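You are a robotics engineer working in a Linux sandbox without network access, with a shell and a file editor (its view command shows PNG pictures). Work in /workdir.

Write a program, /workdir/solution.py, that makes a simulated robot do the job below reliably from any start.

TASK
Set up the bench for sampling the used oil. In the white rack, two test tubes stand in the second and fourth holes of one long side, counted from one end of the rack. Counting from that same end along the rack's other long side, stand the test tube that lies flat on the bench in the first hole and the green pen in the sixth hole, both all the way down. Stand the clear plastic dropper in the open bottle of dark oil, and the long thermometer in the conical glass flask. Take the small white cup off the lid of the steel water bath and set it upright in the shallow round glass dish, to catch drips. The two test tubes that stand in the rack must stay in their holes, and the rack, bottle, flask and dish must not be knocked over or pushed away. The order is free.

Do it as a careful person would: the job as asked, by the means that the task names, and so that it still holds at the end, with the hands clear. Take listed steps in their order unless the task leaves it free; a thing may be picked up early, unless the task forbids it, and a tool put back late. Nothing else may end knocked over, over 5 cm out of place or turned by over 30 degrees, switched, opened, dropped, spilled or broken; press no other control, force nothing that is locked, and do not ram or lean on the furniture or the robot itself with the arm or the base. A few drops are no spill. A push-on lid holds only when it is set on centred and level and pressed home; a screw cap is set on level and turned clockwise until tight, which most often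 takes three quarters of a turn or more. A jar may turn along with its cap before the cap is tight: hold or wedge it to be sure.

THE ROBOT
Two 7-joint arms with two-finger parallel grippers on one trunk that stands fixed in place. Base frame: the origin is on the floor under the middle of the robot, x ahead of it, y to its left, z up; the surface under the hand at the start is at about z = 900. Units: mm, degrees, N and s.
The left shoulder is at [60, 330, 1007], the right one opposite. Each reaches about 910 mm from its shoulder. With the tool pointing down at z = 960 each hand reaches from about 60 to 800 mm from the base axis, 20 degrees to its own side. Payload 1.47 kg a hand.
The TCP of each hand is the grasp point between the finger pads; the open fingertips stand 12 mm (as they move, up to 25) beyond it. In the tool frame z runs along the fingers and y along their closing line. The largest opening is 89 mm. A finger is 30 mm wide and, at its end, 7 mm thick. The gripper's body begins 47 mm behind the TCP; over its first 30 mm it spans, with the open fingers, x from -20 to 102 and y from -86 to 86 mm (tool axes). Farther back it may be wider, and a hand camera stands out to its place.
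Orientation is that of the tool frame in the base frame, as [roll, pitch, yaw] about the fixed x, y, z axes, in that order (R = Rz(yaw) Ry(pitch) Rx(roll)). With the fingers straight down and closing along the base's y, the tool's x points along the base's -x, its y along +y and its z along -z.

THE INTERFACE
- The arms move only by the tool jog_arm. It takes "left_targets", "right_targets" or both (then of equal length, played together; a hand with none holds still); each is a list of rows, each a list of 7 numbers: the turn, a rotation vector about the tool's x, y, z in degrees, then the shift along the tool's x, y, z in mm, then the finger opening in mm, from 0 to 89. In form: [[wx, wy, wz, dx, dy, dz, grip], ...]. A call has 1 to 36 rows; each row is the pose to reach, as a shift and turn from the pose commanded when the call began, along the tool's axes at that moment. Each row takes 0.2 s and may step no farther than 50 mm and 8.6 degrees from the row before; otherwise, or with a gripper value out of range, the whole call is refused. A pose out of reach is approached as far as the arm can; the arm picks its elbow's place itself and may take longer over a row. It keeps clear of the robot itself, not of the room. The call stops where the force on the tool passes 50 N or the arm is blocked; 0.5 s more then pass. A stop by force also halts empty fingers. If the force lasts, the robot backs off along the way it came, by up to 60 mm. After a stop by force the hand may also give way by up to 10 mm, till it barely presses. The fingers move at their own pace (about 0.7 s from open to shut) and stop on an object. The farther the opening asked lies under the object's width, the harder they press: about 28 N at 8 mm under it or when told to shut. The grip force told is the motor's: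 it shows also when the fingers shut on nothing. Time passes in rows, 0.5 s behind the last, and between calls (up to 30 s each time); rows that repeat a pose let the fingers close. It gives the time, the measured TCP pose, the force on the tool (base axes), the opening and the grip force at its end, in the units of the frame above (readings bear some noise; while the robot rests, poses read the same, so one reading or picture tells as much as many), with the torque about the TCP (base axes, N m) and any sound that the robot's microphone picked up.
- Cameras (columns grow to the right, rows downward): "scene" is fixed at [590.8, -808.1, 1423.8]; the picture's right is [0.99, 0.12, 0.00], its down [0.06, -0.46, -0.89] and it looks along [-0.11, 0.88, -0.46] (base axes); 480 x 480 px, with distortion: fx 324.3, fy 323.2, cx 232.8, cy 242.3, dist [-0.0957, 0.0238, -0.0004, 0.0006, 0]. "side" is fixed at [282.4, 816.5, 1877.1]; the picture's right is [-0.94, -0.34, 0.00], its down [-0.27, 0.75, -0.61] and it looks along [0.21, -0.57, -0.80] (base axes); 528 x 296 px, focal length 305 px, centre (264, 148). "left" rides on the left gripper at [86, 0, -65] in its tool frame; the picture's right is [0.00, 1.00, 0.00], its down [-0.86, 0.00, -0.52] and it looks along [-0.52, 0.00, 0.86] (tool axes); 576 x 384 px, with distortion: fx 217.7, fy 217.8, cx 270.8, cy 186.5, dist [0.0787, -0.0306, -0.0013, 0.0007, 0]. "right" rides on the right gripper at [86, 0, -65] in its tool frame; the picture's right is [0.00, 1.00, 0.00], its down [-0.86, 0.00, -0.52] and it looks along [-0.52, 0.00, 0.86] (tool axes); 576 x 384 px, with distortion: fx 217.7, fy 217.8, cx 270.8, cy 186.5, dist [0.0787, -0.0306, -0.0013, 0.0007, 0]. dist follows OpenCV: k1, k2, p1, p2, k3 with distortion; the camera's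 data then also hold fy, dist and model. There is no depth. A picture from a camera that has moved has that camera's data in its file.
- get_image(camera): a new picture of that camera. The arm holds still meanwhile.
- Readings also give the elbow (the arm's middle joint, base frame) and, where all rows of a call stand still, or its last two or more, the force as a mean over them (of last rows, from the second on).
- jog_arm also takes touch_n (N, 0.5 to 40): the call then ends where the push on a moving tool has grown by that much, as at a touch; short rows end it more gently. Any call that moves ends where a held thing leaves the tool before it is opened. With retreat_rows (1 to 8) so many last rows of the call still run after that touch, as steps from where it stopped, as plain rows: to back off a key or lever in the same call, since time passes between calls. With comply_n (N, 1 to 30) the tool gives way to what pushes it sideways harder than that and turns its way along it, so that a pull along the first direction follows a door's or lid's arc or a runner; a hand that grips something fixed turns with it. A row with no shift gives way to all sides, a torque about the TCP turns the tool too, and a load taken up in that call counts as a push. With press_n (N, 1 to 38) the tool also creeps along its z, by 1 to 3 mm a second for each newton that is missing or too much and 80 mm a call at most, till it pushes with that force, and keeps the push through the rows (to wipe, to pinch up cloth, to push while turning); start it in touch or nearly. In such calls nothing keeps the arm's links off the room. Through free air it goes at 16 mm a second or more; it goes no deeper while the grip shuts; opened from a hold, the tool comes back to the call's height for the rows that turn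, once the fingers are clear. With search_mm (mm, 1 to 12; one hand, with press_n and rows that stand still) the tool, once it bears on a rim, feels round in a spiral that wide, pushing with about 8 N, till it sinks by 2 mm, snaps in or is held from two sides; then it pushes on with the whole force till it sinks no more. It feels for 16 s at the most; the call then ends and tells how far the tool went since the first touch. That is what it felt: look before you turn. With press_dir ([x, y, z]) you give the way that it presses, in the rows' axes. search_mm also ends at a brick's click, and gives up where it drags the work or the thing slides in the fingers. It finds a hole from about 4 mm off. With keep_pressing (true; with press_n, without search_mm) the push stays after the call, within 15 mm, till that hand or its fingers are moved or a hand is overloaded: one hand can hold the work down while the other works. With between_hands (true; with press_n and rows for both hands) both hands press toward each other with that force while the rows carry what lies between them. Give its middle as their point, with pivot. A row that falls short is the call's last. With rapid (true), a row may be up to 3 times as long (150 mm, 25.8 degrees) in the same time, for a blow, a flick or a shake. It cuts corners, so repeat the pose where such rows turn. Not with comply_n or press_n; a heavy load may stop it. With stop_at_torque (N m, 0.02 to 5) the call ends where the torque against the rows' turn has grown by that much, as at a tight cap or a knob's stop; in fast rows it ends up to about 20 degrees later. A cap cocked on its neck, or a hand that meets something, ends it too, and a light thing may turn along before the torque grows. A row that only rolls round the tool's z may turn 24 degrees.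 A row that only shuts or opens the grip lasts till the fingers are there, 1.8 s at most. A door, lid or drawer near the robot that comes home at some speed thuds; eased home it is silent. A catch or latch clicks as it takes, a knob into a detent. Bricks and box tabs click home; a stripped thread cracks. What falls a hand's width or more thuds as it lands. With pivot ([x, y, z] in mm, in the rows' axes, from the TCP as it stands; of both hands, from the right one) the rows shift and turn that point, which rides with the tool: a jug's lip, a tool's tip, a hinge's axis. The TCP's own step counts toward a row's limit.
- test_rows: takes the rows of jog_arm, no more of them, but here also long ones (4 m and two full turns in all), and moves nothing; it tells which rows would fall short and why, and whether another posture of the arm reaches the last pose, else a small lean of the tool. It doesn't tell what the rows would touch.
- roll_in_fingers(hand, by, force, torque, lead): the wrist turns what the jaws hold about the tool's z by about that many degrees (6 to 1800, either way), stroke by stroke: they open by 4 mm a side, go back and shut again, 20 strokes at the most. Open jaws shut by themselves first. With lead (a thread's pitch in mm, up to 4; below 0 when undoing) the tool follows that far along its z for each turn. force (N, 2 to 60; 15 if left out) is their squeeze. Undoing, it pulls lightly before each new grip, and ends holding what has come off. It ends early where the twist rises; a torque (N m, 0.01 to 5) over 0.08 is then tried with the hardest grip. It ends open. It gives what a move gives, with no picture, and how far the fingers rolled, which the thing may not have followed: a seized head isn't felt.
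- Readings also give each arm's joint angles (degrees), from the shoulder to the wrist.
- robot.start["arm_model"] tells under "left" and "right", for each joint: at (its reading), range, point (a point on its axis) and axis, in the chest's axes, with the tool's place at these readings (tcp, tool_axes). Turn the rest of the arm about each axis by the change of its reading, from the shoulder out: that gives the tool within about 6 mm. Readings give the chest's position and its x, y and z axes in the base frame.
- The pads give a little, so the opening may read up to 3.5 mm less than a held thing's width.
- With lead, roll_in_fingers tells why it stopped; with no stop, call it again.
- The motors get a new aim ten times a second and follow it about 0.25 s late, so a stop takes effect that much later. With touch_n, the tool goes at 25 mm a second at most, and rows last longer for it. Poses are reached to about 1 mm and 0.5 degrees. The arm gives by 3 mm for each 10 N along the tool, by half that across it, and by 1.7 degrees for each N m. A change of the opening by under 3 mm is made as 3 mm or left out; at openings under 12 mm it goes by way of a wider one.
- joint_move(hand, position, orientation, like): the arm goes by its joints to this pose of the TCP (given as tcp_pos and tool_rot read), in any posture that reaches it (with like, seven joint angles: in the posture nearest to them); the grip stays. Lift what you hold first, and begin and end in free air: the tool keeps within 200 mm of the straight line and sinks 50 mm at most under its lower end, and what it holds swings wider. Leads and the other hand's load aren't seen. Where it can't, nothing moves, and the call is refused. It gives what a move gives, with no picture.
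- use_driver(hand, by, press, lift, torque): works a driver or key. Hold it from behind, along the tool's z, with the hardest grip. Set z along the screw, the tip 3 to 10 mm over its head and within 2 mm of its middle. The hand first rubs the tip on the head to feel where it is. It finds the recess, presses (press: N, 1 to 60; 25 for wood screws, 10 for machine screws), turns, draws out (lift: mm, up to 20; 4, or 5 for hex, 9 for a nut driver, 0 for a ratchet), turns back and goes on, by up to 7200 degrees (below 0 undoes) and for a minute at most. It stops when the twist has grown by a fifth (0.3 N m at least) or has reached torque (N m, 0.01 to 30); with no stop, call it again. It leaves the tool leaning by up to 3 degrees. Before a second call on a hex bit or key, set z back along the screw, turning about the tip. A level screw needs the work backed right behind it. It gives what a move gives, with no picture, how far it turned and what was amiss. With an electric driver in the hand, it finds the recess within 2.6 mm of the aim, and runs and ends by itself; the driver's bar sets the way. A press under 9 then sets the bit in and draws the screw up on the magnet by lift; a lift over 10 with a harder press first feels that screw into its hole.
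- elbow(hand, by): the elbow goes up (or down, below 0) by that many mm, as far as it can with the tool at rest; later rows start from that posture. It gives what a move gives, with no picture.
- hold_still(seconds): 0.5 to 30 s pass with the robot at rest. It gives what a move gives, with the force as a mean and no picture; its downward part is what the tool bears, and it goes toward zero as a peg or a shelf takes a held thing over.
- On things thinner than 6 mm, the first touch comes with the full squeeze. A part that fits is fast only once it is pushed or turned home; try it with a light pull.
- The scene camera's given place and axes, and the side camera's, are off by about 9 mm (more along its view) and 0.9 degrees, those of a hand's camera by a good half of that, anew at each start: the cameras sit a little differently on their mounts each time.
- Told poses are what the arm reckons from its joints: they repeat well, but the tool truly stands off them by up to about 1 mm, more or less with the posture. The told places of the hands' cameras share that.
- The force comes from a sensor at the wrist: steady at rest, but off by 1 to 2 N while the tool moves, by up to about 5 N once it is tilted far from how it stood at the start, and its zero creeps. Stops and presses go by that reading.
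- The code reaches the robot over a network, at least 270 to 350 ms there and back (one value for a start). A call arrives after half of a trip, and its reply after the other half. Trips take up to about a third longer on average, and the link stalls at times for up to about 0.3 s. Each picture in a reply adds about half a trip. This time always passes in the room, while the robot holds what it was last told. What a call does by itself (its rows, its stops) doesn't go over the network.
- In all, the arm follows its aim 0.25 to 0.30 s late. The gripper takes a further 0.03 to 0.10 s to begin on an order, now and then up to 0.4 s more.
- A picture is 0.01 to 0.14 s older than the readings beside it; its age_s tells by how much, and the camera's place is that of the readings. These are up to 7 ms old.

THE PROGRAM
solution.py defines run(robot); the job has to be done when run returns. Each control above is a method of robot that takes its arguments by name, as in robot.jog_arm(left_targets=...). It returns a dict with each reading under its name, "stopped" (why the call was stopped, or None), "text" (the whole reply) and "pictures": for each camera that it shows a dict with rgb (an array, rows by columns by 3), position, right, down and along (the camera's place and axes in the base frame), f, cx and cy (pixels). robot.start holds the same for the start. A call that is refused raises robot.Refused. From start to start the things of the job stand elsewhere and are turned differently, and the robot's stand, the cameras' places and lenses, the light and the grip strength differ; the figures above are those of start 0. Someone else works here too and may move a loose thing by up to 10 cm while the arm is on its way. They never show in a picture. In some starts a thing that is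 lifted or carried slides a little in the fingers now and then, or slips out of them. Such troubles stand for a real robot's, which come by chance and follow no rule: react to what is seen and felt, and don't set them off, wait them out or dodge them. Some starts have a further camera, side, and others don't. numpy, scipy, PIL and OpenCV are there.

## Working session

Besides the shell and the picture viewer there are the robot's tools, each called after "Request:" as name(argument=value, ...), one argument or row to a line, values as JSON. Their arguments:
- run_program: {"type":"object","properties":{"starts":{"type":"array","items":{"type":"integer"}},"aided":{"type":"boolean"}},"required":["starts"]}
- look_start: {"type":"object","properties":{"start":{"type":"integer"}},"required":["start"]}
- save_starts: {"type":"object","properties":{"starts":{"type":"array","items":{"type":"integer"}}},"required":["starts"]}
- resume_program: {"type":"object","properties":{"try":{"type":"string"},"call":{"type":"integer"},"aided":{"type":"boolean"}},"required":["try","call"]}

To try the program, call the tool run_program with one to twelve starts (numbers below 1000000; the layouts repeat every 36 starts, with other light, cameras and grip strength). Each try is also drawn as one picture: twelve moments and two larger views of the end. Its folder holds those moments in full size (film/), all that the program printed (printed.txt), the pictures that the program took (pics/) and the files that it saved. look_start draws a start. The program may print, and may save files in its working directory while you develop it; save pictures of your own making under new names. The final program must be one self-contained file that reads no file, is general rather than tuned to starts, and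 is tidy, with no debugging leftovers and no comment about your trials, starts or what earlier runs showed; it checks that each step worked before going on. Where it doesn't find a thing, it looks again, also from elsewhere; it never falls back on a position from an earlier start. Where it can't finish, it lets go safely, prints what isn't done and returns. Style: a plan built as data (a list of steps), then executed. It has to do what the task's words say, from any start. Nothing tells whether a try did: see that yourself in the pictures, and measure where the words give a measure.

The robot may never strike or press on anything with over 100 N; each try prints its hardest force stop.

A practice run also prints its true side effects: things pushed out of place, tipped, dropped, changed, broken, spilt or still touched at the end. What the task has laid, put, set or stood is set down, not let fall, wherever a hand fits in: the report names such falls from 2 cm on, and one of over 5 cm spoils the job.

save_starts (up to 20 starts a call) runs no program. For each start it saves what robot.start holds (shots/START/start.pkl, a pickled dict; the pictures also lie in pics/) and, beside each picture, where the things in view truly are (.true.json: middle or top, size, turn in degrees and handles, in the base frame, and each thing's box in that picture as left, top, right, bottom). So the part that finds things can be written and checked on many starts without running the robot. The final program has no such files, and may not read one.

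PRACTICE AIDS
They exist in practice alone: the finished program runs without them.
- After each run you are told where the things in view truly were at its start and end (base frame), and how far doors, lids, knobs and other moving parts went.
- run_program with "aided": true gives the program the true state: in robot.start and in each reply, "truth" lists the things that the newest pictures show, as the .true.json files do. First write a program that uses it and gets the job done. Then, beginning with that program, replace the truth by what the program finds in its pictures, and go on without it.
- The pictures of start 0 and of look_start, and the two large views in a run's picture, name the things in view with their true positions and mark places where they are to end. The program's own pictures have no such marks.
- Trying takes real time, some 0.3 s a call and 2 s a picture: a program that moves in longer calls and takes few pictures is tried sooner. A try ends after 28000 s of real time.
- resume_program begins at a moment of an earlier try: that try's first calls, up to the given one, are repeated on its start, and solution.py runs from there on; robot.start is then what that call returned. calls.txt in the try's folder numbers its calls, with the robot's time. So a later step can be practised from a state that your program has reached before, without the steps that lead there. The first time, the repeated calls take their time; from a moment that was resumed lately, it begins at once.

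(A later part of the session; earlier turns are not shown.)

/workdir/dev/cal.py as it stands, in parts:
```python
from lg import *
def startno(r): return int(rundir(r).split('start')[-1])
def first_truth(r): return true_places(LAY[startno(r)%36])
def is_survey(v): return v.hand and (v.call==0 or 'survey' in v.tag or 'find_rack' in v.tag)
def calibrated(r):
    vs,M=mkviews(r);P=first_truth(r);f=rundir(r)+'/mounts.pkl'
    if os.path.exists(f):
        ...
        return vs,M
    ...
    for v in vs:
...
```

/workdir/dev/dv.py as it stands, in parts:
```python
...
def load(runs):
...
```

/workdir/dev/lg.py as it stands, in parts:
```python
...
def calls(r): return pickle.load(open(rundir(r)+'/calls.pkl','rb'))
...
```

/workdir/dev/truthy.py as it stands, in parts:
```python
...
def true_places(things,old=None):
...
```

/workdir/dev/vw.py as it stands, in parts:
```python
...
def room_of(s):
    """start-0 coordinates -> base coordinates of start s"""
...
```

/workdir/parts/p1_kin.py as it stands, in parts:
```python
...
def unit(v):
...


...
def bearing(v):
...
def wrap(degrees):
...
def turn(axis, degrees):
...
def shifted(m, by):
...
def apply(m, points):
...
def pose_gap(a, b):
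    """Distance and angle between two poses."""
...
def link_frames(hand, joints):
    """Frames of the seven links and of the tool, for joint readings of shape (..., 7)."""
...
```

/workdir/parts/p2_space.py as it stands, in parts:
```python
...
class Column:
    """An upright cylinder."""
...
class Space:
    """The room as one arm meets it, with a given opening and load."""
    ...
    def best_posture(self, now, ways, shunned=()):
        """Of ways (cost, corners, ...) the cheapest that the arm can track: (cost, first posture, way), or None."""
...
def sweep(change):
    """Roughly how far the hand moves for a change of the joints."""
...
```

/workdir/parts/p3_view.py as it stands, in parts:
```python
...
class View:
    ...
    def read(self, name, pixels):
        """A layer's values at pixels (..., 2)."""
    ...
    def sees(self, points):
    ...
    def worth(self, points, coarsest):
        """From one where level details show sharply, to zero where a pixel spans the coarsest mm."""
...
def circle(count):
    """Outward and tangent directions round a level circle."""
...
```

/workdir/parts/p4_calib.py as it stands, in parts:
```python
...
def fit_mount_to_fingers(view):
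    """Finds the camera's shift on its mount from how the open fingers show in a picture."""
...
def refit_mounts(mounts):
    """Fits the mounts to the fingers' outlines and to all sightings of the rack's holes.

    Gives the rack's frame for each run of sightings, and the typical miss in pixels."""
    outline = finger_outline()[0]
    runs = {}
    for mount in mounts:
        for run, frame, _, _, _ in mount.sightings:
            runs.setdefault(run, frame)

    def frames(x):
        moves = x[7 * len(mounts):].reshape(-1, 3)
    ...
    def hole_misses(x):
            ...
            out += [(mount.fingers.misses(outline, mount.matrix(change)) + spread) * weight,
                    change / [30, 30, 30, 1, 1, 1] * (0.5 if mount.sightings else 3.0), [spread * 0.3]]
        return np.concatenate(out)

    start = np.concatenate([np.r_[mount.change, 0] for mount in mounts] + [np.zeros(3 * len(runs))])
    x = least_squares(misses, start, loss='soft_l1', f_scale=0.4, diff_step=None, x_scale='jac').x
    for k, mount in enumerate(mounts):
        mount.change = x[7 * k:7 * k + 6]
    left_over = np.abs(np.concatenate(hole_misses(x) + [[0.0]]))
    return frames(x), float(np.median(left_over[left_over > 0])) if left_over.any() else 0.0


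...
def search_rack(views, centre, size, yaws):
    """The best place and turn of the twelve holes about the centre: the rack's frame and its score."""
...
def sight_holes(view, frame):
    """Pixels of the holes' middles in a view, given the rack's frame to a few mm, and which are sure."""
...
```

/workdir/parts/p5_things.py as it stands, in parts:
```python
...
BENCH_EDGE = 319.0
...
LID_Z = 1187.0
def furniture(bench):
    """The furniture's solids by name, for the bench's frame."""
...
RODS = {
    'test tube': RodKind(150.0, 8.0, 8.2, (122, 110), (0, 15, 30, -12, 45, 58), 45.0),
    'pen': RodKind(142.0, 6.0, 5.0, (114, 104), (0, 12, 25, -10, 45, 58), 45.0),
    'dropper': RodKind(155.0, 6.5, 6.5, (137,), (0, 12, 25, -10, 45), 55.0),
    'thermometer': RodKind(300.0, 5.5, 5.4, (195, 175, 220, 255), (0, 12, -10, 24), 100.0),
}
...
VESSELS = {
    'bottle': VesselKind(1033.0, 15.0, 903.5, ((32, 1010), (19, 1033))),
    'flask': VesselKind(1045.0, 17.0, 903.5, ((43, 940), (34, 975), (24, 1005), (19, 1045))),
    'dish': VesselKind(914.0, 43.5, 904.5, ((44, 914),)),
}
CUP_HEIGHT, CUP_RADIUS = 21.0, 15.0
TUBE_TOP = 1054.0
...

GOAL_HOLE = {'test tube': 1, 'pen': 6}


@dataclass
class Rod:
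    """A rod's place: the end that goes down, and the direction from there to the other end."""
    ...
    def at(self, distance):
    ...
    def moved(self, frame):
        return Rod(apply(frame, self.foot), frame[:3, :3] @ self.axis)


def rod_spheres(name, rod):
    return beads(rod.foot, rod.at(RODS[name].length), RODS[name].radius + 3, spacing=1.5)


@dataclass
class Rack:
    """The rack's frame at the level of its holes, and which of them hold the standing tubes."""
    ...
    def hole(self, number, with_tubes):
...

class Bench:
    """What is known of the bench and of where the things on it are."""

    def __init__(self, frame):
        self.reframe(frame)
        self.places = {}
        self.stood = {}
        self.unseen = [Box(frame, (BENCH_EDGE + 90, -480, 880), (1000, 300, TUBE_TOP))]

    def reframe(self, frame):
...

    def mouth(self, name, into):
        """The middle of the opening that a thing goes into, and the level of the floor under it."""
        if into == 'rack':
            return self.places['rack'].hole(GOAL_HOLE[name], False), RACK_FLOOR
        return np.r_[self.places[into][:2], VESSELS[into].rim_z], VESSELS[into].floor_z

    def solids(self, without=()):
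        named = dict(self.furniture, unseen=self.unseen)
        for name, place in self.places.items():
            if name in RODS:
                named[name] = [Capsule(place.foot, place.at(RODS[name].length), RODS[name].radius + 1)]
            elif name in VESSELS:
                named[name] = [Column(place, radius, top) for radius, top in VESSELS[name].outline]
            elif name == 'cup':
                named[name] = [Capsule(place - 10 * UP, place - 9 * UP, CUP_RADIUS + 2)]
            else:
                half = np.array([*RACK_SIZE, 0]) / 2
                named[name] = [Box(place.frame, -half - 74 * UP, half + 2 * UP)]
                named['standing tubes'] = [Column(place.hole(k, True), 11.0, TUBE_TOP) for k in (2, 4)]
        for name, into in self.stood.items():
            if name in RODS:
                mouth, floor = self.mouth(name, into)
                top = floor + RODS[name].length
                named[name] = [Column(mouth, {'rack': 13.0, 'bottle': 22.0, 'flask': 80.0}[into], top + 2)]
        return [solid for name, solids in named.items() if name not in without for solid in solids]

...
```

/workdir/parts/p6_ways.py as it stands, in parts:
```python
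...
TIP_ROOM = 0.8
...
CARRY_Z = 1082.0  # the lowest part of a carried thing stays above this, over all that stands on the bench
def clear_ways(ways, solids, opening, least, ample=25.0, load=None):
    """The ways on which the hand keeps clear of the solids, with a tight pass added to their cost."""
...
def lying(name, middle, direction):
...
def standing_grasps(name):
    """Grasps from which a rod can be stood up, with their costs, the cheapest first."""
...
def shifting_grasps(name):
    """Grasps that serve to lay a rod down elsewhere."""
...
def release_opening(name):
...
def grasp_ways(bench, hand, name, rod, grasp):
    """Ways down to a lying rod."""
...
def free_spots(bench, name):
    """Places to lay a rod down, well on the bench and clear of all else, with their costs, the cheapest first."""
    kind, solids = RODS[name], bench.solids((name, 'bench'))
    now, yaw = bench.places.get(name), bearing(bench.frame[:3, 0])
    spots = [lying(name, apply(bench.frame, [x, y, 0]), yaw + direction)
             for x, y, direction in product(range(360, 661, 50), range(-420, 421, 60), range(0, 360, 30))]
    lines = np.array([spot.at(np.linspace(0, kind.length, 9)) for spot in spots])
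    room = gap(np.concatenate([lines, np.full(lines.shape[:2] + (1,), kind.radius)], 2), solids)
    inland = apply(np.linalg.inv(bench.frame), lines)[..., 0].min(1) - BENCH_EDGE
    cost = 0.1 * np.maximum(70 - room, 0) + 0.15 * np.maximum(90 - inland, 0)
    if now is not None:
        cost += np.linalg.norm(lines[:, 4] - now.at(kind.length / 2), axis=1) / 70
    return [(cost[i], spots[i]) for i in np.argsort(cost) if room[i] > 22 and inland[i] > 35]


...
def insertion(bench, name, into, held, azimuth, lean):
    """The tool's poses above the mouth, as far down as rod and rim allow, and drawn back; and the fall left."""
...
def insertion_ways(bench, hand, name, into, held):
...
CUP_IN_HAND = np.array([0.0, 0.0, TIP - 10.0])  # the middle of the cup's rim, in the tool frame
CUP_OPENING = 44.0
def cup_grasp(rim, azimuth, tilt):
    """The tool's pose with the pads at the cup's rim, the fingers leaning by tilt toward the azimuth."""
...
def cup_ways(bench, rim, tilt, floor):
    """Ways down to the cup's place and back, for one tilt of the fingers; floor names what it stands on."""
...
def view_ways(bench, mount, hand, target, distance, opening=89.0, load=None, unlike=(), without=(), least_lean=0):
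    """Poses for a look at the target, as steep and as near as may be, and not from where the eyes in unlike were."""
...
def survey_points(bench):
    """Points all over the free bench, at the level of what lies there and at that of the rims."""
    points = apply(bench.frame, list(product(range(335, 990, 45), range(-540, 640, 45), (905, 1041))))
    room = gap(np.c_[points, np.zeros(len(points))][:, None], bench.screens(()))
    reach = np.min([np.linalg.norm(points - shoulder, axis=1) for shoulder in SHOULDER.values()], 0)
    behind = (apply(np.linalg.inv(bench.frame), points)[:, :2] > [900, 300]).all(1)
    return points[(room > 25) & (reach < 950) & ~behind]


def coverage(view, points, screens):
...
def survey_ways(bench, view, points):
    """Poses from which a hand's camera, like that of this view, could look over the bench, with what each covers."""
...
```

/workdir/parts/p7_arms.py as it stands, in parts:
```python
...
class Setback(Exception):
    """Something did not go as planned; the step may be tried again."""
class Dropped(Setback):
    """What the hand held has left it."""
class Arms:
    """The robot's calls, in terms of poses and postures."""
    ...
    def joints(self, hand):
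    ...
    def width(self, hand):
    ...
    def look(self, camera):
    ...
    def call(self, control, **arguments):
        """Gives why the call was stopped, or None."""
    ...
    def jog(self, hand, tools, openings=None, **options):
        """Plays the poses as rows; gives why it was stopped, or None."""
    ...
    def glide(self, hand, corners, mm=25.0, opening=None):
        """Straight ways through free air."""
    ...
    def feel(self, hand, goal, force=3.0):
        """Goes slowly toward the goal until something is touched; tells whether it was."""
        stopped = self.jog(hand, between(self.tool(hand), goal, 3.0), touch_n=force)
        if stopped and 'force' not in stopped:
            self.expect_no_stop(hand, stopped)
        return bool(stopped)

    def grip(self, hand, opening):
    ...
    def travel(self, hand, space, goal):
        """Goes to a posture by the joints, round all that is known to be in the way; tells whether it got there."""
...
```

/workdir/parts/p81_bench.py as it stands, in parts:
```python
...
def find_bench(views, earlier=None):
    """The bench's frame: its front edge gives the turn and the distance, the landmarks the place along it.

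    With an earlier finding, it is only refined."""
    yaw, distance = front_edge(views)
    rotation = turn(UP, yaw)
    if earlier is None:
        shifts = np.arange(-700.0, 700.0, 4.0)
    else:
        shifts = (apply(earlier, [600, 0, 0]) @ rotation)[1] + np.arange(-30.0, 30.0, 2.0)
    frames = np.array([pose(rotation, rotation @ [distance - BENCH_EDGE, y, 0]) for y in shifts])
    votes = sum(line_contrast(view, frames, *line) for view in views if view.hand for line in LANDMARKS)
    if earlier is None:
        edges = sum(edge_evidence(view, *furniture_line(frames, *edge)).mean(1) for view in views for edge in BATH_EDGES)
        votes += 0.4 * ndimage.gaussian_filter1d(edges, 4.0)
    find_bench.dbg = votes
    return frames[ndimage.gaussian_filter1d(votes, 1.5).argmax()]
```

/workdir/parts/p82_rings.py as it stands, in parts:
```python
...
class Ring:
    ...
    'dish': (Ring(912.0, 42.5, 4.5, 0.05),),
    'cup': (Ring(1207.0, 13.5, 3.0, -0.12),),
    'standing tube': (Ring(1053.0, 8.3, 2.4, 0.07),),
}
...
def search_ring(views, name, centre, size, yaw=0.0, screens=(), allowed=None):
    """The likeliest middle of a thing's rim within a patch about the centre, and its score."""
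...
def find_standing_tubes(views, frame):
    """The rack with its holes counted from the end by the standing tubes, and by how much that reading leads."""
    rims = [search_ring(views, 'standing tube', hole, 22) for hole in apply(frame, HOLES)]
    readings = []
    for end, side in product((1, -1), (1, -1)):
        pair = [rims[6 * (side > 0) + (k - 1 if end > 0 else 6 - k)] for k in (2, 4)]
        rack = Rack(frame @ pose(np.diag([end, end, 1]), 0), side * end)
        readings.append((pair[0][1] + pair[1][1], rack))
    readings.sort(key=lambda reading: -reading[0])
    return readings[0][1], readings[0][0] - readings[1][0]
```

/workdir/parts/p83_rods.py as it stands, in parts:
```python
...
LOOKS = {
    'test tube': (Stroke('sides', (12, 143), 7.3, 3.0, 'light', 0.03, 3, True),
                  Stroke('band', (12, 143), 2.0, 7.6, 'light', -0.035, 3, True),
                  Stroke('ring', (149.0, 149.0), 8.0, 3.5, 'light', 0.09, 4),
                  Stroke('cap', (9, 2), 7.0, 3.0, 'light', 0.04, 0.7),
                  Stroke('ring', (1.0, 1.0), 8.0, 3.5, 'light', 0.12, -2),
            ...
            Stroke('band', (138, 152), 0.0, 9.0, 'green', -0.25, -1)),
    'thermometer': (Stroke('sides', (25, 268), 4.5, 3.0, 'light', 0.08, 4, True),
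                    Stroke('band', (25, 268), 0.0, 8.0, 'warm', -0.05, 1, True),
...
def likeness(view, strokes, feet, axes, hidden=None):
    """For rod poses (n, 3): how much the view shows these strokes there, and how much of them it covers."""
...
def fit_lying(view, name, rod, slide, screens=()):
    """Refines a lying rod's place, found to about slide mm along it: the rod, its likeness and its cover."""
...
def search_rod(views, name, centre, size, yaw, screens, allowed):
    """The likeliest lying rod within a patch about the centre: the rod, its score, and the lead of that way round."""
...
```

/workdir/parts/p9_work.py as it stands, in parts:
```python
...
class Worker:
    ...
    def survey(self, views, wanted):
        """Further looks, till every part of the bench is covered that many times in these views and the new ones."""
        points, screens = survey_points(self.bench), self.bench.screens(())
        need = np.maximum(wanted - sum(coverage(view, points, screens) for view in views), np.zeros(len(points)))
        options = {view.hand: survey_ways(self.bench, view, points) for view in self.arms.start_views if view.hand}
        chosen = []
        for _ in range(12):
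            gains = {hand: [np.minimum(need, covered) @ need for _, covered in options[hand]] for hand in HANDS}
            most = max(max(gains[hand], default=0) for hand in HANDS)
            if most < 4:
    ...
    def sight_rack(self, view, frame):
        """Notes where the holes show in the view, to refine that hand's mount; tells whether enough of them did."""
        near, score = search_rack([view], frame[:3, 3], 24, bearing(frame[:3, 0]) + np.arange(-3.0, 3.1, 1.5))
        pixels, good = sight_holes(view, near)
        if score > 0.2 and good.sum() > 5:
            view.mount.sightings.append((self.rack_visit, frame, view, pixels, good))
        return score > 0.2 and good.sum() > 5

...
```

```bash
cd /workdir; git init -q 2>/dev/null; git add parts dev/*.py >/dev/null 2>&1; git commit -qm parts 2>/dev/null; cp parts/p9_work.py dev/old_work.txt; rm parts/p9_work.py
cat > parts/p91_move.py <<'E'
# ---------------------------------------------------------------- getting about

class Mover:
    """Takes the arms through the room as it is known."""

    def __init__(self, robot):
        self.arms = Arms(robot)
        self.bench = None
        self.rest = {}

    def space(self, hand, without=(), opening=None, other_at_rest=False):
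        other = OTHER[hand]
        spheres = self.arms.spheres(other, self.rest[other] if other_at_rest else None)
        return Space(hand, self.bench.solids(without), spheres, opening or self.arms.opening[hand], self.arms.load[hand])

    def rate(self, hand, ways, without=(), now=None):
        """The best of the ways for this arm with the other one at rest: (cost, posture, way), or None."""
        now = self.arms.joints(hand) if now is None else now
        return self.space(hand, without, 40.0, True).best_posture(now, ways) if ways else None

    def go(self, hand, ways, without=(), near=None):
        """Takes the hand to the start of the best way that it can get to, and gives that way."""
        self.park(OTHER[hand])
        shunned = []
        for _ in range(3):
            space = self.space(hand, without)
            best = space.best_posture(self.arms.joints(hand) if near is None else near, ways, shunned)
            if best is None:
                break
            if self.arms.travel(hand, space, best[1]):
                return best[2]
            shunned.append(best[1])
        raise Setback('there is no free way for the arm')

    def choose_rests(self):
        """For each arm a folded posture as far from the work as the room allows."""
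        for hand in HANDS:
            q = np.array([[swing, lift, 0, 95, 0, 80 - lift, 0] for swing in range(-120, 1, 10) for lift in (-30, -45)], float)
            room = Space(hand, self.bench.solids(), np.array([[0, 0, -1e3, 1]]), 89.0).gap(q)
            over_bench = self.bench.local(link_frames(hand, q)[:, 7, :3, 3])[:, 0]
            cost = np.maximum(over_bench - 100, 0) / 10 + np.abs(q[:, 0] + 60) / 10 + np.maximum(60 - room, 0)
            self.rest[hand] = q[cost.argmin()]

    def park(self, hand):
        goal = np.r_[self.rest[hand][:6], np.clip(self.arms.joints(hand)[6], -90, 90)]
        resting = np.linalg.norm(self.arms.tool(hand)[:3, 3] - link_frames(hand, goal)[7, :3, 3]) < 20
        if not resting and not self.arms.travel(hand, self.space(hand), goal):
            raise Setback('there is no free way for the arm')
E
cat > parts/p92_find.py <<'E'
# ---------------------------------------------------------------- looking for the things

# The score from which a thing counts as seen, in the order in which they are looked for.
SURE = {'bottle': 0.28, 'flask': 0.32, 'dish': 0.3, 'pen': 0.55, 'thermometer': 0.45, 'dropper': 0.45, 'test tube': 0.36,
        'cup': 0.42, 'rack': 0.3}
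CLEAR_LEAD = 0.07
LID_SPOTS = ((565, 620, LID_Z), (565, 400, LID_Z))


class Finder(Mover):
    """Looks with the hands' cameras, and keeps the bench's places up to date."""

    def __init__(self, robot):
        super().__init__(robot)
        self.rack_visit = 0

    def look_ways(self, hand, name, target, distance, unlike=()):
        without = (name, 'bench', 'unseen', 'standing tubes', *RODS, *(('bath',) if target[2] >= LID_Z else ()))
        return view_ways(self.bench, self.arms.mounts[hand], hand, target, distance, self.arms.opening[hand], self.arms.load[hand],
                         unlike, without, {'bottle': 25, 'flask': 25, 'rack': 15}.get(name, 0))

    def look_at(self, name, target, distance, earlier=(), hand=None, near=None):
        """A view of a thing's place from elsewhere than the earlier ones: by the given, the laden or the better hand."""
        hands = [hand] if hand else [h for h in HANDS if self.arms.load[h] is not None] or HANDS
        ways = {h: self.look_ways(h, name, target, distance, [view.eye for view in earlier]) for h in hands}
        if len(hands) > 1:
            hands = sorted(hands, key=lambda h: (self.rate(h, ways[h]) or [np.inf])[0])
        self.go(hands[0], ways[hands[0]], near=near)
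        return self.arms.look(hands[0])

    def survey(self, views, wanted):
        """Further looks, till every part of the bench is covered that many times in these views and the new ones."""
        points, screens = survey_points(self.bench), self.bench.screens(())
        need = np.maximum(wanted - sum(coverage(view, points, screens) for view in views), np.zeros(len(points)))
        options = {view.hand: survey_ways(self.bench, view, points) for view in self.arms.start_views if view.hand}
        chosen = []
        for _ in range(12):
            gains = {hand: [np.minimum(need, covered) @ need for _, covered in options[hand]] for hand in HANDS}
            most = max(max(gains[hand], default=0) for hand in HANDS)
            if most < 4:
                break
            rated = [(best, hand) for hand in HANDS for best in [self.rate(
                hand, [(70 * (1 - gain / most), [tool], covered) for gain, (tool, covered) in zip(gains[hand], options[hand])
                       if gain > 3], now=EASY_POSTURE)] if best]
            if not rated:
                break
            (_, posture, way), hand = min(rated, key=lambda r: r[0][0])
            chosen.append((hand, posture, way))
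            need = np.maximum(need - way[2], 0)
        new = []
        for hand in HANDS:
            mine = [c for c in chosen if c[0] == hand]
            while mine:
                _, _, way = mine.pop(int(np.argmin([sweep(c[1] - self.arms.joints(hand)) for c in mine])))
                with suppress(Setback):
                    self.go(hand, [way])
                    new.append(self.arms.look(hand))
        return new

    def sight_rack(self, view, frame):
        """Notes where the holes show in the view, to refine that hand's mount; tells whether enough of them did."""
        near, score = search_rack([view], frame[:3, 3], 24, bearing(frame[:3, 0]) + np.arange(-3.0, 3.1, 1.5))
        pixels, good = sight_holes(view, near)
        if score > 0.2 and good.sum() > 5:
            view.mount.sightings.append((self.rack_visit, frame, view, pixels, good))
        return score > 0.2 and good.sum() > 5

    def find_rack(self, views, hands=HANDS):
        """Finds the rack and its standing tubes, and with its holes how the hands' cameras truly sit."""
        frame, score = search_rack(views, apply(self.bench.frame, [650, 0, 0]), 900, np.arange(0.0, 180.0, 3.0))
        note('rack', score)
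        if score < 0.8 * SURE['rack']:
            return False
        self.bench.places['rack'] = Rack(frame, 1)
        self.rack_visit += 1
        middle = frame[:3, 3]
        sighted = [view for view in views if view.worth(middle, 2.8) > 0.8 and self.sight_rack(view, frame)]
        for round_number in range(3):
            for hand in sorted(hands, key=lambda hand: hand != views[-1].hand):
                mine = [view for view in sighted if view.hand == hand]
                for _ in range(1 + (len(mine) < 2 and not round_number)):
                    with suppress(Setback):
                        views.append(self.look_at('rack', middle, 240.0, mine, hand))
                        mine.append(views[-1])
                        sighted.append(views[-1])
                        self.sight_rack(views[-1], frame)
            frames = refit_mounts(list(self.arms.mounts.values()))
            self.bench.places['rack'], lead = find_standing_tubes(views, frames.get(self.rack_visit, frame))
            note('standing tubes', lead)
            if lead > 0.2:
                return True
        del self.bench.places['rack']
        return False

    def search(self, name, views, centre=None, size=None):
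        """The likeliest place of a thing in the views, its score, and for a rod the lead of that way round."""
        bench = self.bench
        if centre is None:
            centre, size = apply(bench.frame, [650, 70, BENCH_Z]), (700, 1140)
        yaw = bearing(bench.frame[:3, 0])
        if centre[2] >= LID_Z:
            lid = bench.furniture['bath'][0]
            return *search_ring(views, 'cup on the lid', centre, size, yaw, (), lambda p: lid.distance(p - 60 * UP) < -5), 1.0
        screens = bench.screens([n for n in ('rack', 'bottle', 'dish', 'pen', 'thermometer', 'dropper') if n != name])

        def allowed(points):
            ground = np.concatenate([points[..., :2], np.broadcast_to([BENCH_Z + 6, 0.0], points.shape[:-1] + (2,))], -1)
            clear = gap(ground[..., None, :], screens) > (3 if name in RODS else 15)
            return clear & (bench.local(points)[..., 0] > BENCH_EDGE + 3)

        if name in RODS:
            return search_rod(views, name, centre, size, yaw, screens, allowed)
        return *search_ring(views, name, centre, size, yaw, screens, allowed), 1.0

    def find(self, name, views, centre=None, size=None):
        """Finds a thing in the views, with closer looks at the likeliest place till it is sure; tells whether it did."""
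        if name == 'rack':
            return self.find_rack(views, [h for h in HANDS if self.arms.load[h] is not None] or HANDS)
        close = []
        for looks_left in (3, 2, 1, 0):
            place, score, lead = self.search(name, views, centre, size)
            note(name, place, score, lead)
            if (score > SURE[name] and lead > CLEAR_LEAD) or (not looks_left and score > 0.7 * SURE[name]):
                self.bench.places[name] = place
                return True
            if not looks_left or (close and score < 0.35 * SURE[name]):
                break
            with suppress(Setback):
                close.append(self.look_at(name, middle_of(name, place), 290.0 if name == 'thermometer' else 220.0, close))
                views.append(close[-1])
        return False

    def find_anew(self, name):
        """Looks for a thing about where it was last, then wherever it may be."""
        bench = self.bench
        last = middle_of(name, bench.places.pop(name)) if name in bench.places else bench.lost.pop(name, None)
        if name in VESSELS or name == 'rack':
            bench.unseen = [bench.tall_things() if last is None else Column(last, 210.0, TUBE_TOP)]
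        spots = ([] if last is None else [last]) + (list(apply(bench.frame, LID_SPOTS)) if name == 'cup' else [])
        try:
            for spot in spots:
                views = []
                for distance in (260.0,) if spot[2] >= LID_Z else (340.0, 300.0):
                    with suppress(Setback):
                        views.append(self.look_at(name, spot, distance, views))
                if views and self.find(name, views, spot, 300 + (RODS[name].length if name in RODS else 0)):
                    return
            if any(load is not None for load in self.arms.load.values()) or not self.find(name, self.survey([], 1.8)):
                raise Setback(f'the {name} is not to be seen')
        finally:
            bench.unseen = []

    def get_bearings(self):
        """Finds the bench, looks it over, and finds what stands and lies on it."""
        views = [view for view in self.arms.start_views if view.hand]
        for view in views:
            fit_mount_to_fingers(view)
            view.layers.pop('clear', None)
        self.bench = Bench(find_bench(self.arms.start_views))
        self.choose_rests()
        views += self.survey(views, 1.5)
        self.find('rack', views)
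        self.bench.reframe(find_bench(views, self.bench.frame))
        for again in (False, True):
            missing = [name for name in ('rack', *VESSELS, *SEARCH_ORDER) if name not in self.bench.places]
            if missing and again:
                views += self.survey(views, 3.0)
            for name in missing:
                self.find(name, views)
        self.bench.unseen = []

    def still_lies(self, hand, name, near_enough):
        """Refines a lying rod's place in a view from where the hand is; tells whether it still lies about there."""
        rod, half = self.bench.places[name], RODS[name].length / 2
        seen, score, cover = fit_lying(self.arms.look(hand), name, rod, 12.0)
        off = np.linalg.norm(seen.at(half) - rod.at(half))
        note('lies', name, seen, score, cover, off)
        if cover < 0.3:
            return True
        if score / cover < (0.4 if name == 'test tube' else 0.8) * SURE[name] or off > near_enough:
            return False
        self.bench.places[name] = seen
        return True

    def refresh(self, name, hand, target, near):
        """Makes sure of where a vessel or the rack stands, by a look with the hand that is about to go there."""
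        views = []
        for _ in range(2):
            with suppress(Setback):
                views.append(self.look_at(name, target, 210.0, views, hand, near))
                place, score = self.sight(name, views[-1:], 30)
                off = np.linalg.norm((middle_of(name, place) - middle_of(name, self.bench.places[name]))[:2])
                note('stands', name, place, score, off)
                if score > 0.8 * SURE[name] and off < 7:
                    self.bench.places[name] = place
                    return
        self.find_anew(name)

    def sight(self, name, views, size):
        """The likeliest place of a vessel or the rack near where it is thought to be, and its score."""
        known = self.bench.places[name]
        if name != 'rack':
            return self.search(name, views, np.r_[known[:2], BENCH_Z], size)[:2]
        frame, score = search_rack(views, known.frame[:3, 3], size, bearing(known.frame[:3, 0]) + np.arange(-2.0, 2.1, 0.5))
        return Rack(frame, known.side), score

    def has_moved(self, hand, name):
        """Whether a view from where the hand is clearly shows a vessel or the rack away from its known place."""
        place, score = self.sight(name, [self.arms.look(hand)], 260)
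        off = np.linalg.norm((middle_of(name, place) - middle_of(name, self.bench.places[name]))[:2])
        note('over', name, place, score, off)
        return score > SURE[name] and off > 12

    def is_in_place(self, name, into):
        """Whether the thing is to be seen standing where it belongs."""
        mouth, floor = self.bench.mouth(name, into)
        views = []
        for _ in range(3):
            with suppress(Setback):
                views.append(self.look_at(into, mouth + 25 * UP, 330.0 if name == 'thermometer' else 230.0, views))
                if name == 'cup':
                    score = search_ring(views[-1:], 'cup', mouth, 40)[1]
                else:
                    score = standing_likeness(views[-1], name, into, mouth, floor)
                note('in place', name, score)
                if score > 0.6 * SURE[name]:
                    return True
        return False
E
cat > parts/p93_work.py <<'E'
# ---------------------------------------------------------------- the work

@dataclass
class Hold:
    """What a hand holds, and how: a rod with its grasp and its place in the tool frame, or the cup at a tilt."""
    hand: str
    name: str
    grasp: object
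    rod: Rod = None


class Worker(Finder):
    """Takes the things up and puts them where they belong."""

    def __init__(self, robot):
        super().__init__(robot)
        self.hold = None

    def take_over(self, hold, load):
        self.hold, self.arms.load[hold.hand] = hold, load
        del self.bench.places[hold.name]

    def let_go(self, opening, rise):
        hand, self.hold = self.hold.hand, None
        self.arms.load[hand] = None
        self.arms.jog(hand, [shifted(self.arms.tool(hand), rise * UP)] * 3, [opening] * 3)

    def check_hold(self):
        name = self.hold.name
        if self.arms.width(self.hold.hand) < 2 * (RODS[name].radius if name in RODS else CUP_RADIUS) - 4.5:
            raise Dropped(f'the {name} has left the fingers')

    # ------------------------------------------------------------ rods

    def choose_grasp(self, name, into):
        """The hand and grasp that best serve both to take the rod and to stand it in its place."""
        rod, best = self.bench.places[name], (np.inf, None, None)
        for cost, grasp in standing_grasps(name):
            for hand in HANDS:
                if cost + 12 > best[0]:
                    break
                taking = self.rate(hand, grasp_ways(self.bench, hand, name, rod, grasp), (name,), EASY_POSTURE)
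                if taking and cost + taking[0] + 6 < best[0]:
                    ways = insertion_ways(self.bench, hand, name, into, grasp.held(name, rod))
                    standing = self.rate(hand, ways, (name,), EASY_POSTURE)
                    if standing and cost + taking[0] + standing[0] < best[0]:
                        best = cost + taking[0] + standing[0], hand, grasp
        return best

    def choose_shift(self, name, into):
        """How to lay a rod down where it can be taken for standing: cost, hand, grasp, and its new place."""
        rod, bench = self.bench.places[name], self.bench
        takings, standings = [], []
        for hand in HANDS:
            found = []
            for cost, grasp in shifting_grasps(name):
                if len(found) < 3 or cost + 4 < min(f[0] for f in found):
                    taking = self.rate(hand, grasp_ways(bench, hand, name, rod, grasp), (name,), EASY_POSTURE)
                    found += [(cost + taking[0], hand, grasp)] if taking else []
            takings += sorted(found, key=lambda f: f[0])[:2]
            for cost, grasp in standing_grasps(name):
                if sum(s[1] == hand and s[0] < cost + 10 for s in standings) > 1:
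                    break
                ways = insertion_ways(bench, hand, name, into, grasp.held(name, lying(name, rod.foot, 0)))
                standing = self.rate(hand, ways, (name,), EASY_POSTURE)
                standings += [(cost + standing[0], hand, grasp)] if standing else []
        standings = [s for hand in HANDS for s in sorted((s for s in standings if s[1] == hand), key=lambda s: s[0])[:2]]

        def cheapest(options, spot):
            best = (np.inf, None, None)
            for cost, hand, grasp in sorted(options, key=lambda option: option[0]):
                if cost + 8 < best[0]:
                    step = self.rate(hand, grasp_ways(bench, hand, name, spot, grasp)[:2], (name,), EASY_POSTURE)
                    if step and cost + step[0] < best[0]:
                        best = cost + step[0], hand, grasp
            return best

        plans = []
        for cost, spot in free_spots(bench, name)[:400] if takings and standings else ():
            second = cheapest(standings, spot)
            first = cheapest(takings, spot) if second[1] else second
            if first[1]:
                plans.append((cost + first[0] + second[0], first[1], first[2], spot))
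                if len(plans) == 14:
                    break
        return min(plans, key=lambda plan: plan[0], default=(np.inf, None, None, None))

    def take_rod(self, hand, name, grasp):
        """Takes the lying rod and lifts it; False if it does not lie where it was thought to."""
        arms, bench, opening = self.arms, self.bench, grasp.opening(name)
        arms.grip(hand, opening)
        planned = grasp.tool(bench.places[name], opening)
        hover = self.go(hand, grasp_ways(bench, hand, name, bench.places[name], grasp))[1][0]
        for height, near_enough in ((30, 14.0), (7, 9.0)):
            there = self.still_lies(hand, name, near_enough) or name in bench.found_again
            tool = grasp.tool(bench.places[name], opening)
            way = [arms.tool(hand), shifted(tool, height * UP)]
            distance, angle = pose_gap(tool, planned)
            if not (there and distance < 16 and angle < 8 and clear_ways([(0, [*way, tool])], bench.solids((name, 'bench')), opening, 1.0)):
                arms.glide(hand, [hover])
                if not there:
                    self.look_again(name)
                return False
            arms.glide(hand, way[1:])
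        arms.feel(hand, shifted(tool, -5 * UP))
        landed, back = arms.tool(hand), [shifted(tool, 30 * UP), hover]
        if landed[2, 3] - tool[2, 3] < 2.5:
            seat, snug = shifted(landed, TIP_ROOM * UP), 2 * RODS[name].radius + 4
            if grasp.roll:
                arms.jog(hand, [seat] * 2, [snug] * 2)
                seat = shifted(seat, grasp.tool(bench.places[name], snug)[:3, 3] - tool[:3, 3])
            arms.jog(hand, [seat] * 3, [arms.opening[hand]] + [max(2 * RODS[name].radius - 9, 0.0)] * 2)
            note('grip', name, landed[2, 3] - tool[2, 3], arms.width(hand))
            if -4.5 < arms.width(hand) - 2 * RODS[name].radius < 4:
                held = grasp.held(name, bench.places[name])
                self.take_over(Hold(hand, name, grasp, held), rod_spheres(name, held))
                bench.found_again.discard(name)
                arms.glide(hand, back)
                self.check_hold()
                return True
            arms.grip(hand, opening)
        note('missed', name, landed[2, 3] - tool[2, 3])
        arms.glide(hand, back)
        bench.found_again.discard(name)
        self.find_anew(name)
        return False

    def look_again(self, name):
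        """Finds a thing anew, and notes if it has not moved after all."""
        before = middle_of(name, self.bench.places[name])
        self.find_anew(name)
        if np.linalg.norm(middle_of(name, self.bench.places[name]) - before) < 8:
            self.bench.found_again.add(name)

    def lay_rod(self, spot):
        arms, hand, name, grasp = self.arms, self.hold.hand, self.hold.name, self.hold.grasp
        hover, low, down = self.go(hand, grasp_ways(self.bench, hand, name, spot, grasp))[1]
        arms.glide(hand, [low, shifted(down, 14 * UP)])
        for force in (2.5, 7.0):
            if arms.tool(hand)[2, 3] > down[2, 3] + 4:
                arms.feel(hand, shifted(down, -5 * UP), force)
        self.let_go(grasp.opening(name), 1.0 + abs(grasp.roll) / 8)
        self.bench.places[name] = spot
        arms.glide(hand, [low, hover])

    def insert(self, into):
        """Stands the held rod in its place; where it meets the rim, it is tried as if it had turned in the fingers."""
        arms, bench, hand, name, held = self.arms, self.bench, self.hold.hand, self.hold.name, self.hold.rod
        best = self.rate(hand, insertion_ways(bench, hand, name, into, held))
        if not best:
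            raise Setback('there is no way into the ' + into)
        self.refresh(into, hand, bench.mouth(name, into)[0], best[1])
        azimuth, lean = self.go(hand, insertion_ways(bench, hand, name, into, held))[2]
        if self.has_moved(hand, into):
            self.find_anew(into)
            azimuth, lean = self.go(hand, insertion_ways(bench, hand, name, into, held))[2]
        mouth, lever = bench.mouth(name, into)[0], self.hold.grasp.grip
        for offset in np.array([0, 1, -1, 2, -2, 3, -3]) * MOUTH_STEP[into]:
            turned = held.turned(lever, np.degrees(offset / lever))
            above, down, back, _ = insertion(bench, name, into, turned, azimuth, lean)
            axis = unit(above[:3, 3] - down[:3, 3])
            near = shifted(above, (mouth[2] + 12 - CARRY_Z) / axis[2] * axis)
            arms.glide(hand, [near])
            arms.look(hand)  # DEV
            arms.feel(hand, shifted(down, -8 * axis))
            self.check_hold()
            left = (arms.tool(hand)[:3, 3] - down[:3, 3]) @ axis
            note('left to go', name, offset, left)
            if left < 18:
                self.let_go(release_opening(name), 0.5)
                bench.stood[name] = into
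                back = shifted(back, max(left, 0.0) * axis)
                return arms.glide(hand, [back, shifted(back, 60 * UP)], 15.0)
            arms.glide(hand, [near], 15.0)
        arms.glide(hand, [above])
        raise Setback(f'the {name} does not go into the {into}')

    def stand(self, name, into):
        for _ in range(7):
            cost, hand, grasp = self.choose_grasp(name, into)
            note('grasp', name, cost, hand, grasp)
            if cost > 45:
                shift_cost, shifter, first, spot = self.choose_shift(name, into)
                note('shift', name, shift_cost, shifter, first)
                if shift_cost < cost + 10:
                    if self.take_rod(shifter, name, first):
                        self.lay_rod(spot)
                    continue
            if hand is None:
                break
            if self.take_rod(hand, name, grasp):
                return self.insert(into)
        raise Setback('there is no way to take the ' + name)

    # ------------------------------------------------------------ the cup

    def cup_ways_at(self, rim, tilt):
        return cup_ways(self.bench, rim, tilt, ('bath',) if rim[2] > LID_Z else ('bench', 'dish'))

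    def in_dish(self):
        return np.r_[self.bench.places['dish'][:2], VESSELS['dish'].floor_z + CUP_HEIGHT]

    def choose_cup_grasp(self):
        best = (np.inf, None, None)
        for tilt, hand in product((0, 15, 30, -15, 45, -30, 58), HANDS):
            taking = self.rate(hand, self.cup_ways_at(self.bench.places['cup'], tilt), ('cup',), EASY_POSTURE)
            setting = taking and self.rate(hand, self.cup_ways_at(self.in_dish(), tilt), ('cup',), EASY_POSTURE)
            if setting and taking[0] + setting[0] < best[0]:
                best = taking[0] + setting[0], hand, tilt
        return best

    def take_cup(self, hand, tilt):
        """Takes the cup and lifts it; False if it does not stand where it was thought to."""
        arms, bench = self.arms, self.bench
        arms.grip(hand, CUP_OPENING)
        _, (away, _, _), (azimuth, _) = self.go(hand, self.cup_ways_at(bench.places['cup'], tilt))
        for height in (45, 25):
            rim, score, _ = self.search('cup', [arms.look(hand)], bench.places['cup'], 16)
            note('stands', 'cup', rim, score)
            if score > 0.6 * SURE['cup']:
                bench.places['cup'] = rim
            elif 'cup' not in bench.found_again:
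                arms.glide(hand, [away])
                self.look_again('cup')
                return False
            grasp = cup_grasp(bench.places['cup'], azimuth, tilt)
            arms.glide(hand, [shifted(grasp, height * UP)])
        bench.found_again.discard('cup')
        arms.feel(hand, grasp)
        back = [shifted(grasp, 45 * UP), away]
        if arms.tool(hand)[2, 3] < grasp[2, 3] + 3 and -4.5 < arms.grip(hand, 2 * CUP_RADIUS - 6) - 2 * CUP_RADIUS < 3:
            self.take_over(Hold(hand, 'cup', tilt), np.array([[*CUP_IN_HAND, 24.0]]))
            arms.glide(hand, back)
            self.check_hold()
            return True
        note('missed', 'cup', arms.tool(hand)[2, 3] - grasp[2, 3], arms.width(hand))
        arms.grip(hand, CUP_OPENING)
        arms.glide(hand, back)
        self.find_anew('cup')
        return False

    def put_cup(self, rim, into=None):
        arms, hand, tilt = self.arms, self.hold.hand, self.hold.grasp
        away, lifted, down = self.go(hand, self.cup_ways_at(rim, tilt))[1]
        if into and self.has_moved(hand, into):
            raise Setback(f'the {into} has been moved')
        arms.glide(hand, [lifted, shifted(down, 18 * UP)])
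        arms.feel(hand, shifted(down, -6 * UP), 2.5)
        self.check_hold()
        note('left to go', 'cup', arms.tool(hand)[2, 3] - down[2, 3])
        if arms.tool(hand)[2, 3] > down[2, 3] + 8:
            arms.glide(hand, [lifted, away])
            raise Setback('the cup came down on something')
        self.let_go(CUP_OPENING, 0.5)
        self.bench.places['cup'] = rim
        arms.glide(hand, [lifted, away])

    def set_upright(self, name, into):
        for _ in range(4):
            _, hand, tilt = self.choose_cup_grasp()
            note('cup', hand, tilt)
            if hand is None:
                break
            if self.take_cup(hand, tilt):
                best = self.rate(hand, self.cup_ways_at(self.in_dish(), tilt))
                self.refresh(into, hand, self.bench.places[into], best[1] if best else None)
                self.put_cup(self.in_dish(), into)
                self.bench.stood[name] = into
                return
        raise Setback('there is no way to take the cup')

    # ------------------------------------------------------------ steps, and what to do after a setback

    def free_hand(self):
        """Lays down what is still held on a free part of the bench, or notes where it was lost."""
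        arms, bench, hold = self.arms, self.bench, self.hold
        if hold is None:
            return
        with suppress(Dropped):
            arms.call('hold_still', seconds=1.0)
            self.check_hold()
            for _, spot in free_spots(bench, hold.name if hold.rod else 'pen')[:120]:
                rim = np.r_[middle_of('pen', spot)[:2], BENCH_Z + CUP_HEIGHT]
                ways = grasp_ways(bench, hold.hand, hold.name, spot, hold.grasp) if hold.rod else self.cup_ways_at(rim, hold.grasp)
                if self.rate(hold.hand, ways):
                    return self.lay_rod(spot) if hold.rod else self.put_cup(rim)
            raise Setback(f'there is no place to lay the {hold.name} down')
        below = apply(arms.tool(hold.hand), arms.load[hold.hand][:, :3].mean(0))
        on_lid = bench.furniture['bath'][0].distance(np.r_[below[:2], LID_Z - 30]) < 0
        bench.lost[hold.name] = np.r_[below[:2], LID_Z if on_lid else BENCH_Z]
        self.let_go(40.0, 0.0)

    def carry_out(self, step):
        """Does one step and makes sure of it; gives what went wrong, or None."""
        try:
            self.free_hand()
            for name in (step.into, step.thing):
                if name not in self.bench.places:
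                    self.find_anew(name)
            getattr(self, step.action)(step.thing, step.into)
            if self.is_in_place(step.thing, step.into):
                return None
            self.bench.lost[step.thing] = np.r_[self.bench.mouth(step.thing, step.into)[0][:2], BENCH_Z]
            self.bench.places.pop(step.thing, None)
            return f'the {step.thing} is not to be seen in its place'
        except Setback as trouble:
            note('SETBACK', type(trouble).__name__, trouble)
            return str(trouble)


@dataclass(frozen=True)
class Step:
    action: str
    thing: str
    into: str


# The tall thermometer comes last, so that it is not in the way of the rest.
PLAN = [
    Step('stand', 'test tube', 'rack'),
    Step('stand', 'pen', 'rack'),
    Step('stand', 'dropper', 'bottle'),
    Step('set_upright', 'cup', 'dish'),
    Step('stand', 'thermometer', 'flask'),
]
TRIES = 4


def run(robot):
    worker = Worker(robot)
    worker.get_bearings()
    troubles = {}
    for step in PLAN:
        for _ in range(TRIES):
            troubles[step] = worker.carry_out(step)
            if troubles[step] is None:
                break
    with suppress(Setback):
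        worker.free_hand()
    for hand in HANDS:
        with suppress(Setback):
            worker.park(hand)
    for step, trouble in troubles.items():
        if trouble:
            print(f'Not done: the {step.thing} in the {step.into} ({trouble}).')
E
python - <<'E'
def sub(p,*pairs):
    s=open(p).read()
    for a,b in pairs:
        assert a in s,(p,a)
        s=s.replace(a,b)
    open(p,'w').write(s)
sub('parts/p4_calib.py',("Gives the rack's frame for each run of sightings, and the typical miss in pixels.","Gives the rack's frame for each run of sightings."),
("""    left_over = np.abs(np.concatenate(hole_misses(x) + [[0.0]]))
    return frames(x), float(np.median(left_over[left_over > 0])) if left_over.any() else 0.0
""","    return frames(x)\n"))
sub('parts/p5_things.py',
("""        return Rod(apply(frame, self.foot), frame[:3, :3] @ self.axis)
""","""        return Rod(apply(frame, self.foot), frame[:3, :3] @ self.axis)

    def turned(self, grip, degrees):
        \"\"\"A held rod, turned about the fingers' closing line where it is gripped.\"\"\"
        axis = turn([0, 1, 0], degrees) @ self.axis
        return Rod(self.at(grip) - grip * axis, axis)
"""),
("""GOAL_HOLE = {'test tube': 1, 'pen': 6}
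""","""GOAL_HOLE = {'test tube': 1, 'pen': 6}
MOUTH_STEP = {'rack': 6.0, 'bottle': 9.0, 'flask': 9.0}  # about the play that a rod has in each mouth
SEARCH_ORDER = ('pen', 'thermometer', 'dropper', 'test tube')  # the plainest first
"""),
("""class Bench:
""","""def middle_of(name, place):
    if name in RODS:
        return place.at(RODS[name].length / 2)
    return place.frame[:3, 3] if name == 'rack' else place


class Bench:
"""),
("""        self.places = {}
        self.stood = {}
        self.unseen = [Box(frame, (BENCH_EDGE + 90, -480, 880), (1000, 300, TUBE_TOP))]
""","""        self.places = {}            # where each thing is
        self.stood = {}             # what has been put into what
        self.lost = {}              # about where a thing that is missing was last
        self.found_again = set()    # things that a second search found where they were thought to be
        self.unseen = [self.tall_things()]
"""),
("""    def mouth(self, name, into):""","""    def local(self, points):
        return apply(np.linalg.inv(self.frame), points)

    def tall_things(self):
        \"\"\"The room that things not yet found may take up.\"\"\"
        return Box(self.frame, (BENCH_EDGE + 90, -480, 880), (1000, 300, TUBE_TOP))

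    def mouth(self, name, into):"""),
("Column(place.hole(k, True), 11.0, TUBE_TOP)","Column(place.hole(k, True), 17.0, TUBE_TOP)"),
("{'rack': 13.0,","{'rack': 16.0,"),
("""        for name, into in self.stood.items():
            if name in RODS:""","""        for name, into in self.stood.items():
            if name in RODS and into in self.places:"""))
sub('parts/p6_ways.py',("apply(np.linalg.inv(bench.frame), lines)","bench.local(lines)"),("apply(np.linalg.inv(bench.frame), points)","bench.local(points)"))
sub('parts/p81_bench.py',("    find_bench.dbg = votes\n",""))
sub('parts/p82_rings.py',("    'cup': (Ring(1207.0, 13.5, 3.0, -0.12),),\n","    'cup on the lid': (Ring(1207.0, 13.5, 3.0, -0.12),),\n    'cup': (Ring(923.0, 13.5, 3.0, -0.06),),\n"))
open('parts/p83_rods.py','a').write('''

def standing_likeness(view, name, into, mouth, floor):
    """How much the view shows the rod standing in this mouth, whichever way it leans."""
    play = {'rack': (4.0, 5.0), 'bottle': (9.0, 24.0), 'flask': (10.0, 34.0)}[into]  # at the mouth and at the floor
    ways = np.concatenate([share * circle(count)[0] for share, count in ((0, 1), (0.35, 10), (0.7, 20), (1.0, 32))])
    shifts = np.array([[x, y, 0] for x in (-2.5, 0, 2.5) for y in (-2.5, 0, 2.5)])
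    feet = (np.r_[mouth[:2], floor] - play[1] * ways + shifts[:, None]).reshape(-1, 3)
    axes = np.tile(unit(sum(play) * ways + (mouth[2] - floor) * UP), (len(shifts), 1))
    score, cover = likeness(view, LOOKS[name], feet, axes, lambda points: points[..., 2] < mouth[2] + 2)
    return float((score / (cover + 0.1)).max())
''')
sub('parts/p7_arms.py',("""        if stopped and 'force' not in stopped:""","""        if stopped and 'as much as was asked' not in stopped:"""))
E
cat > dev/aid.py <<'E'
from truthy import *
import lib,traceback
class Tap:
    """records calls and pictures"""
    def __init__(s,robot):
        s.robot=robot;s.start=robot.start;s.Refused=robot.Refused;s.calls=[];s.truth=robot.start.get('truth');s.n=0;s.time=0
    def __getattr__(s,n):
        def f(**k):
            t=time.time()
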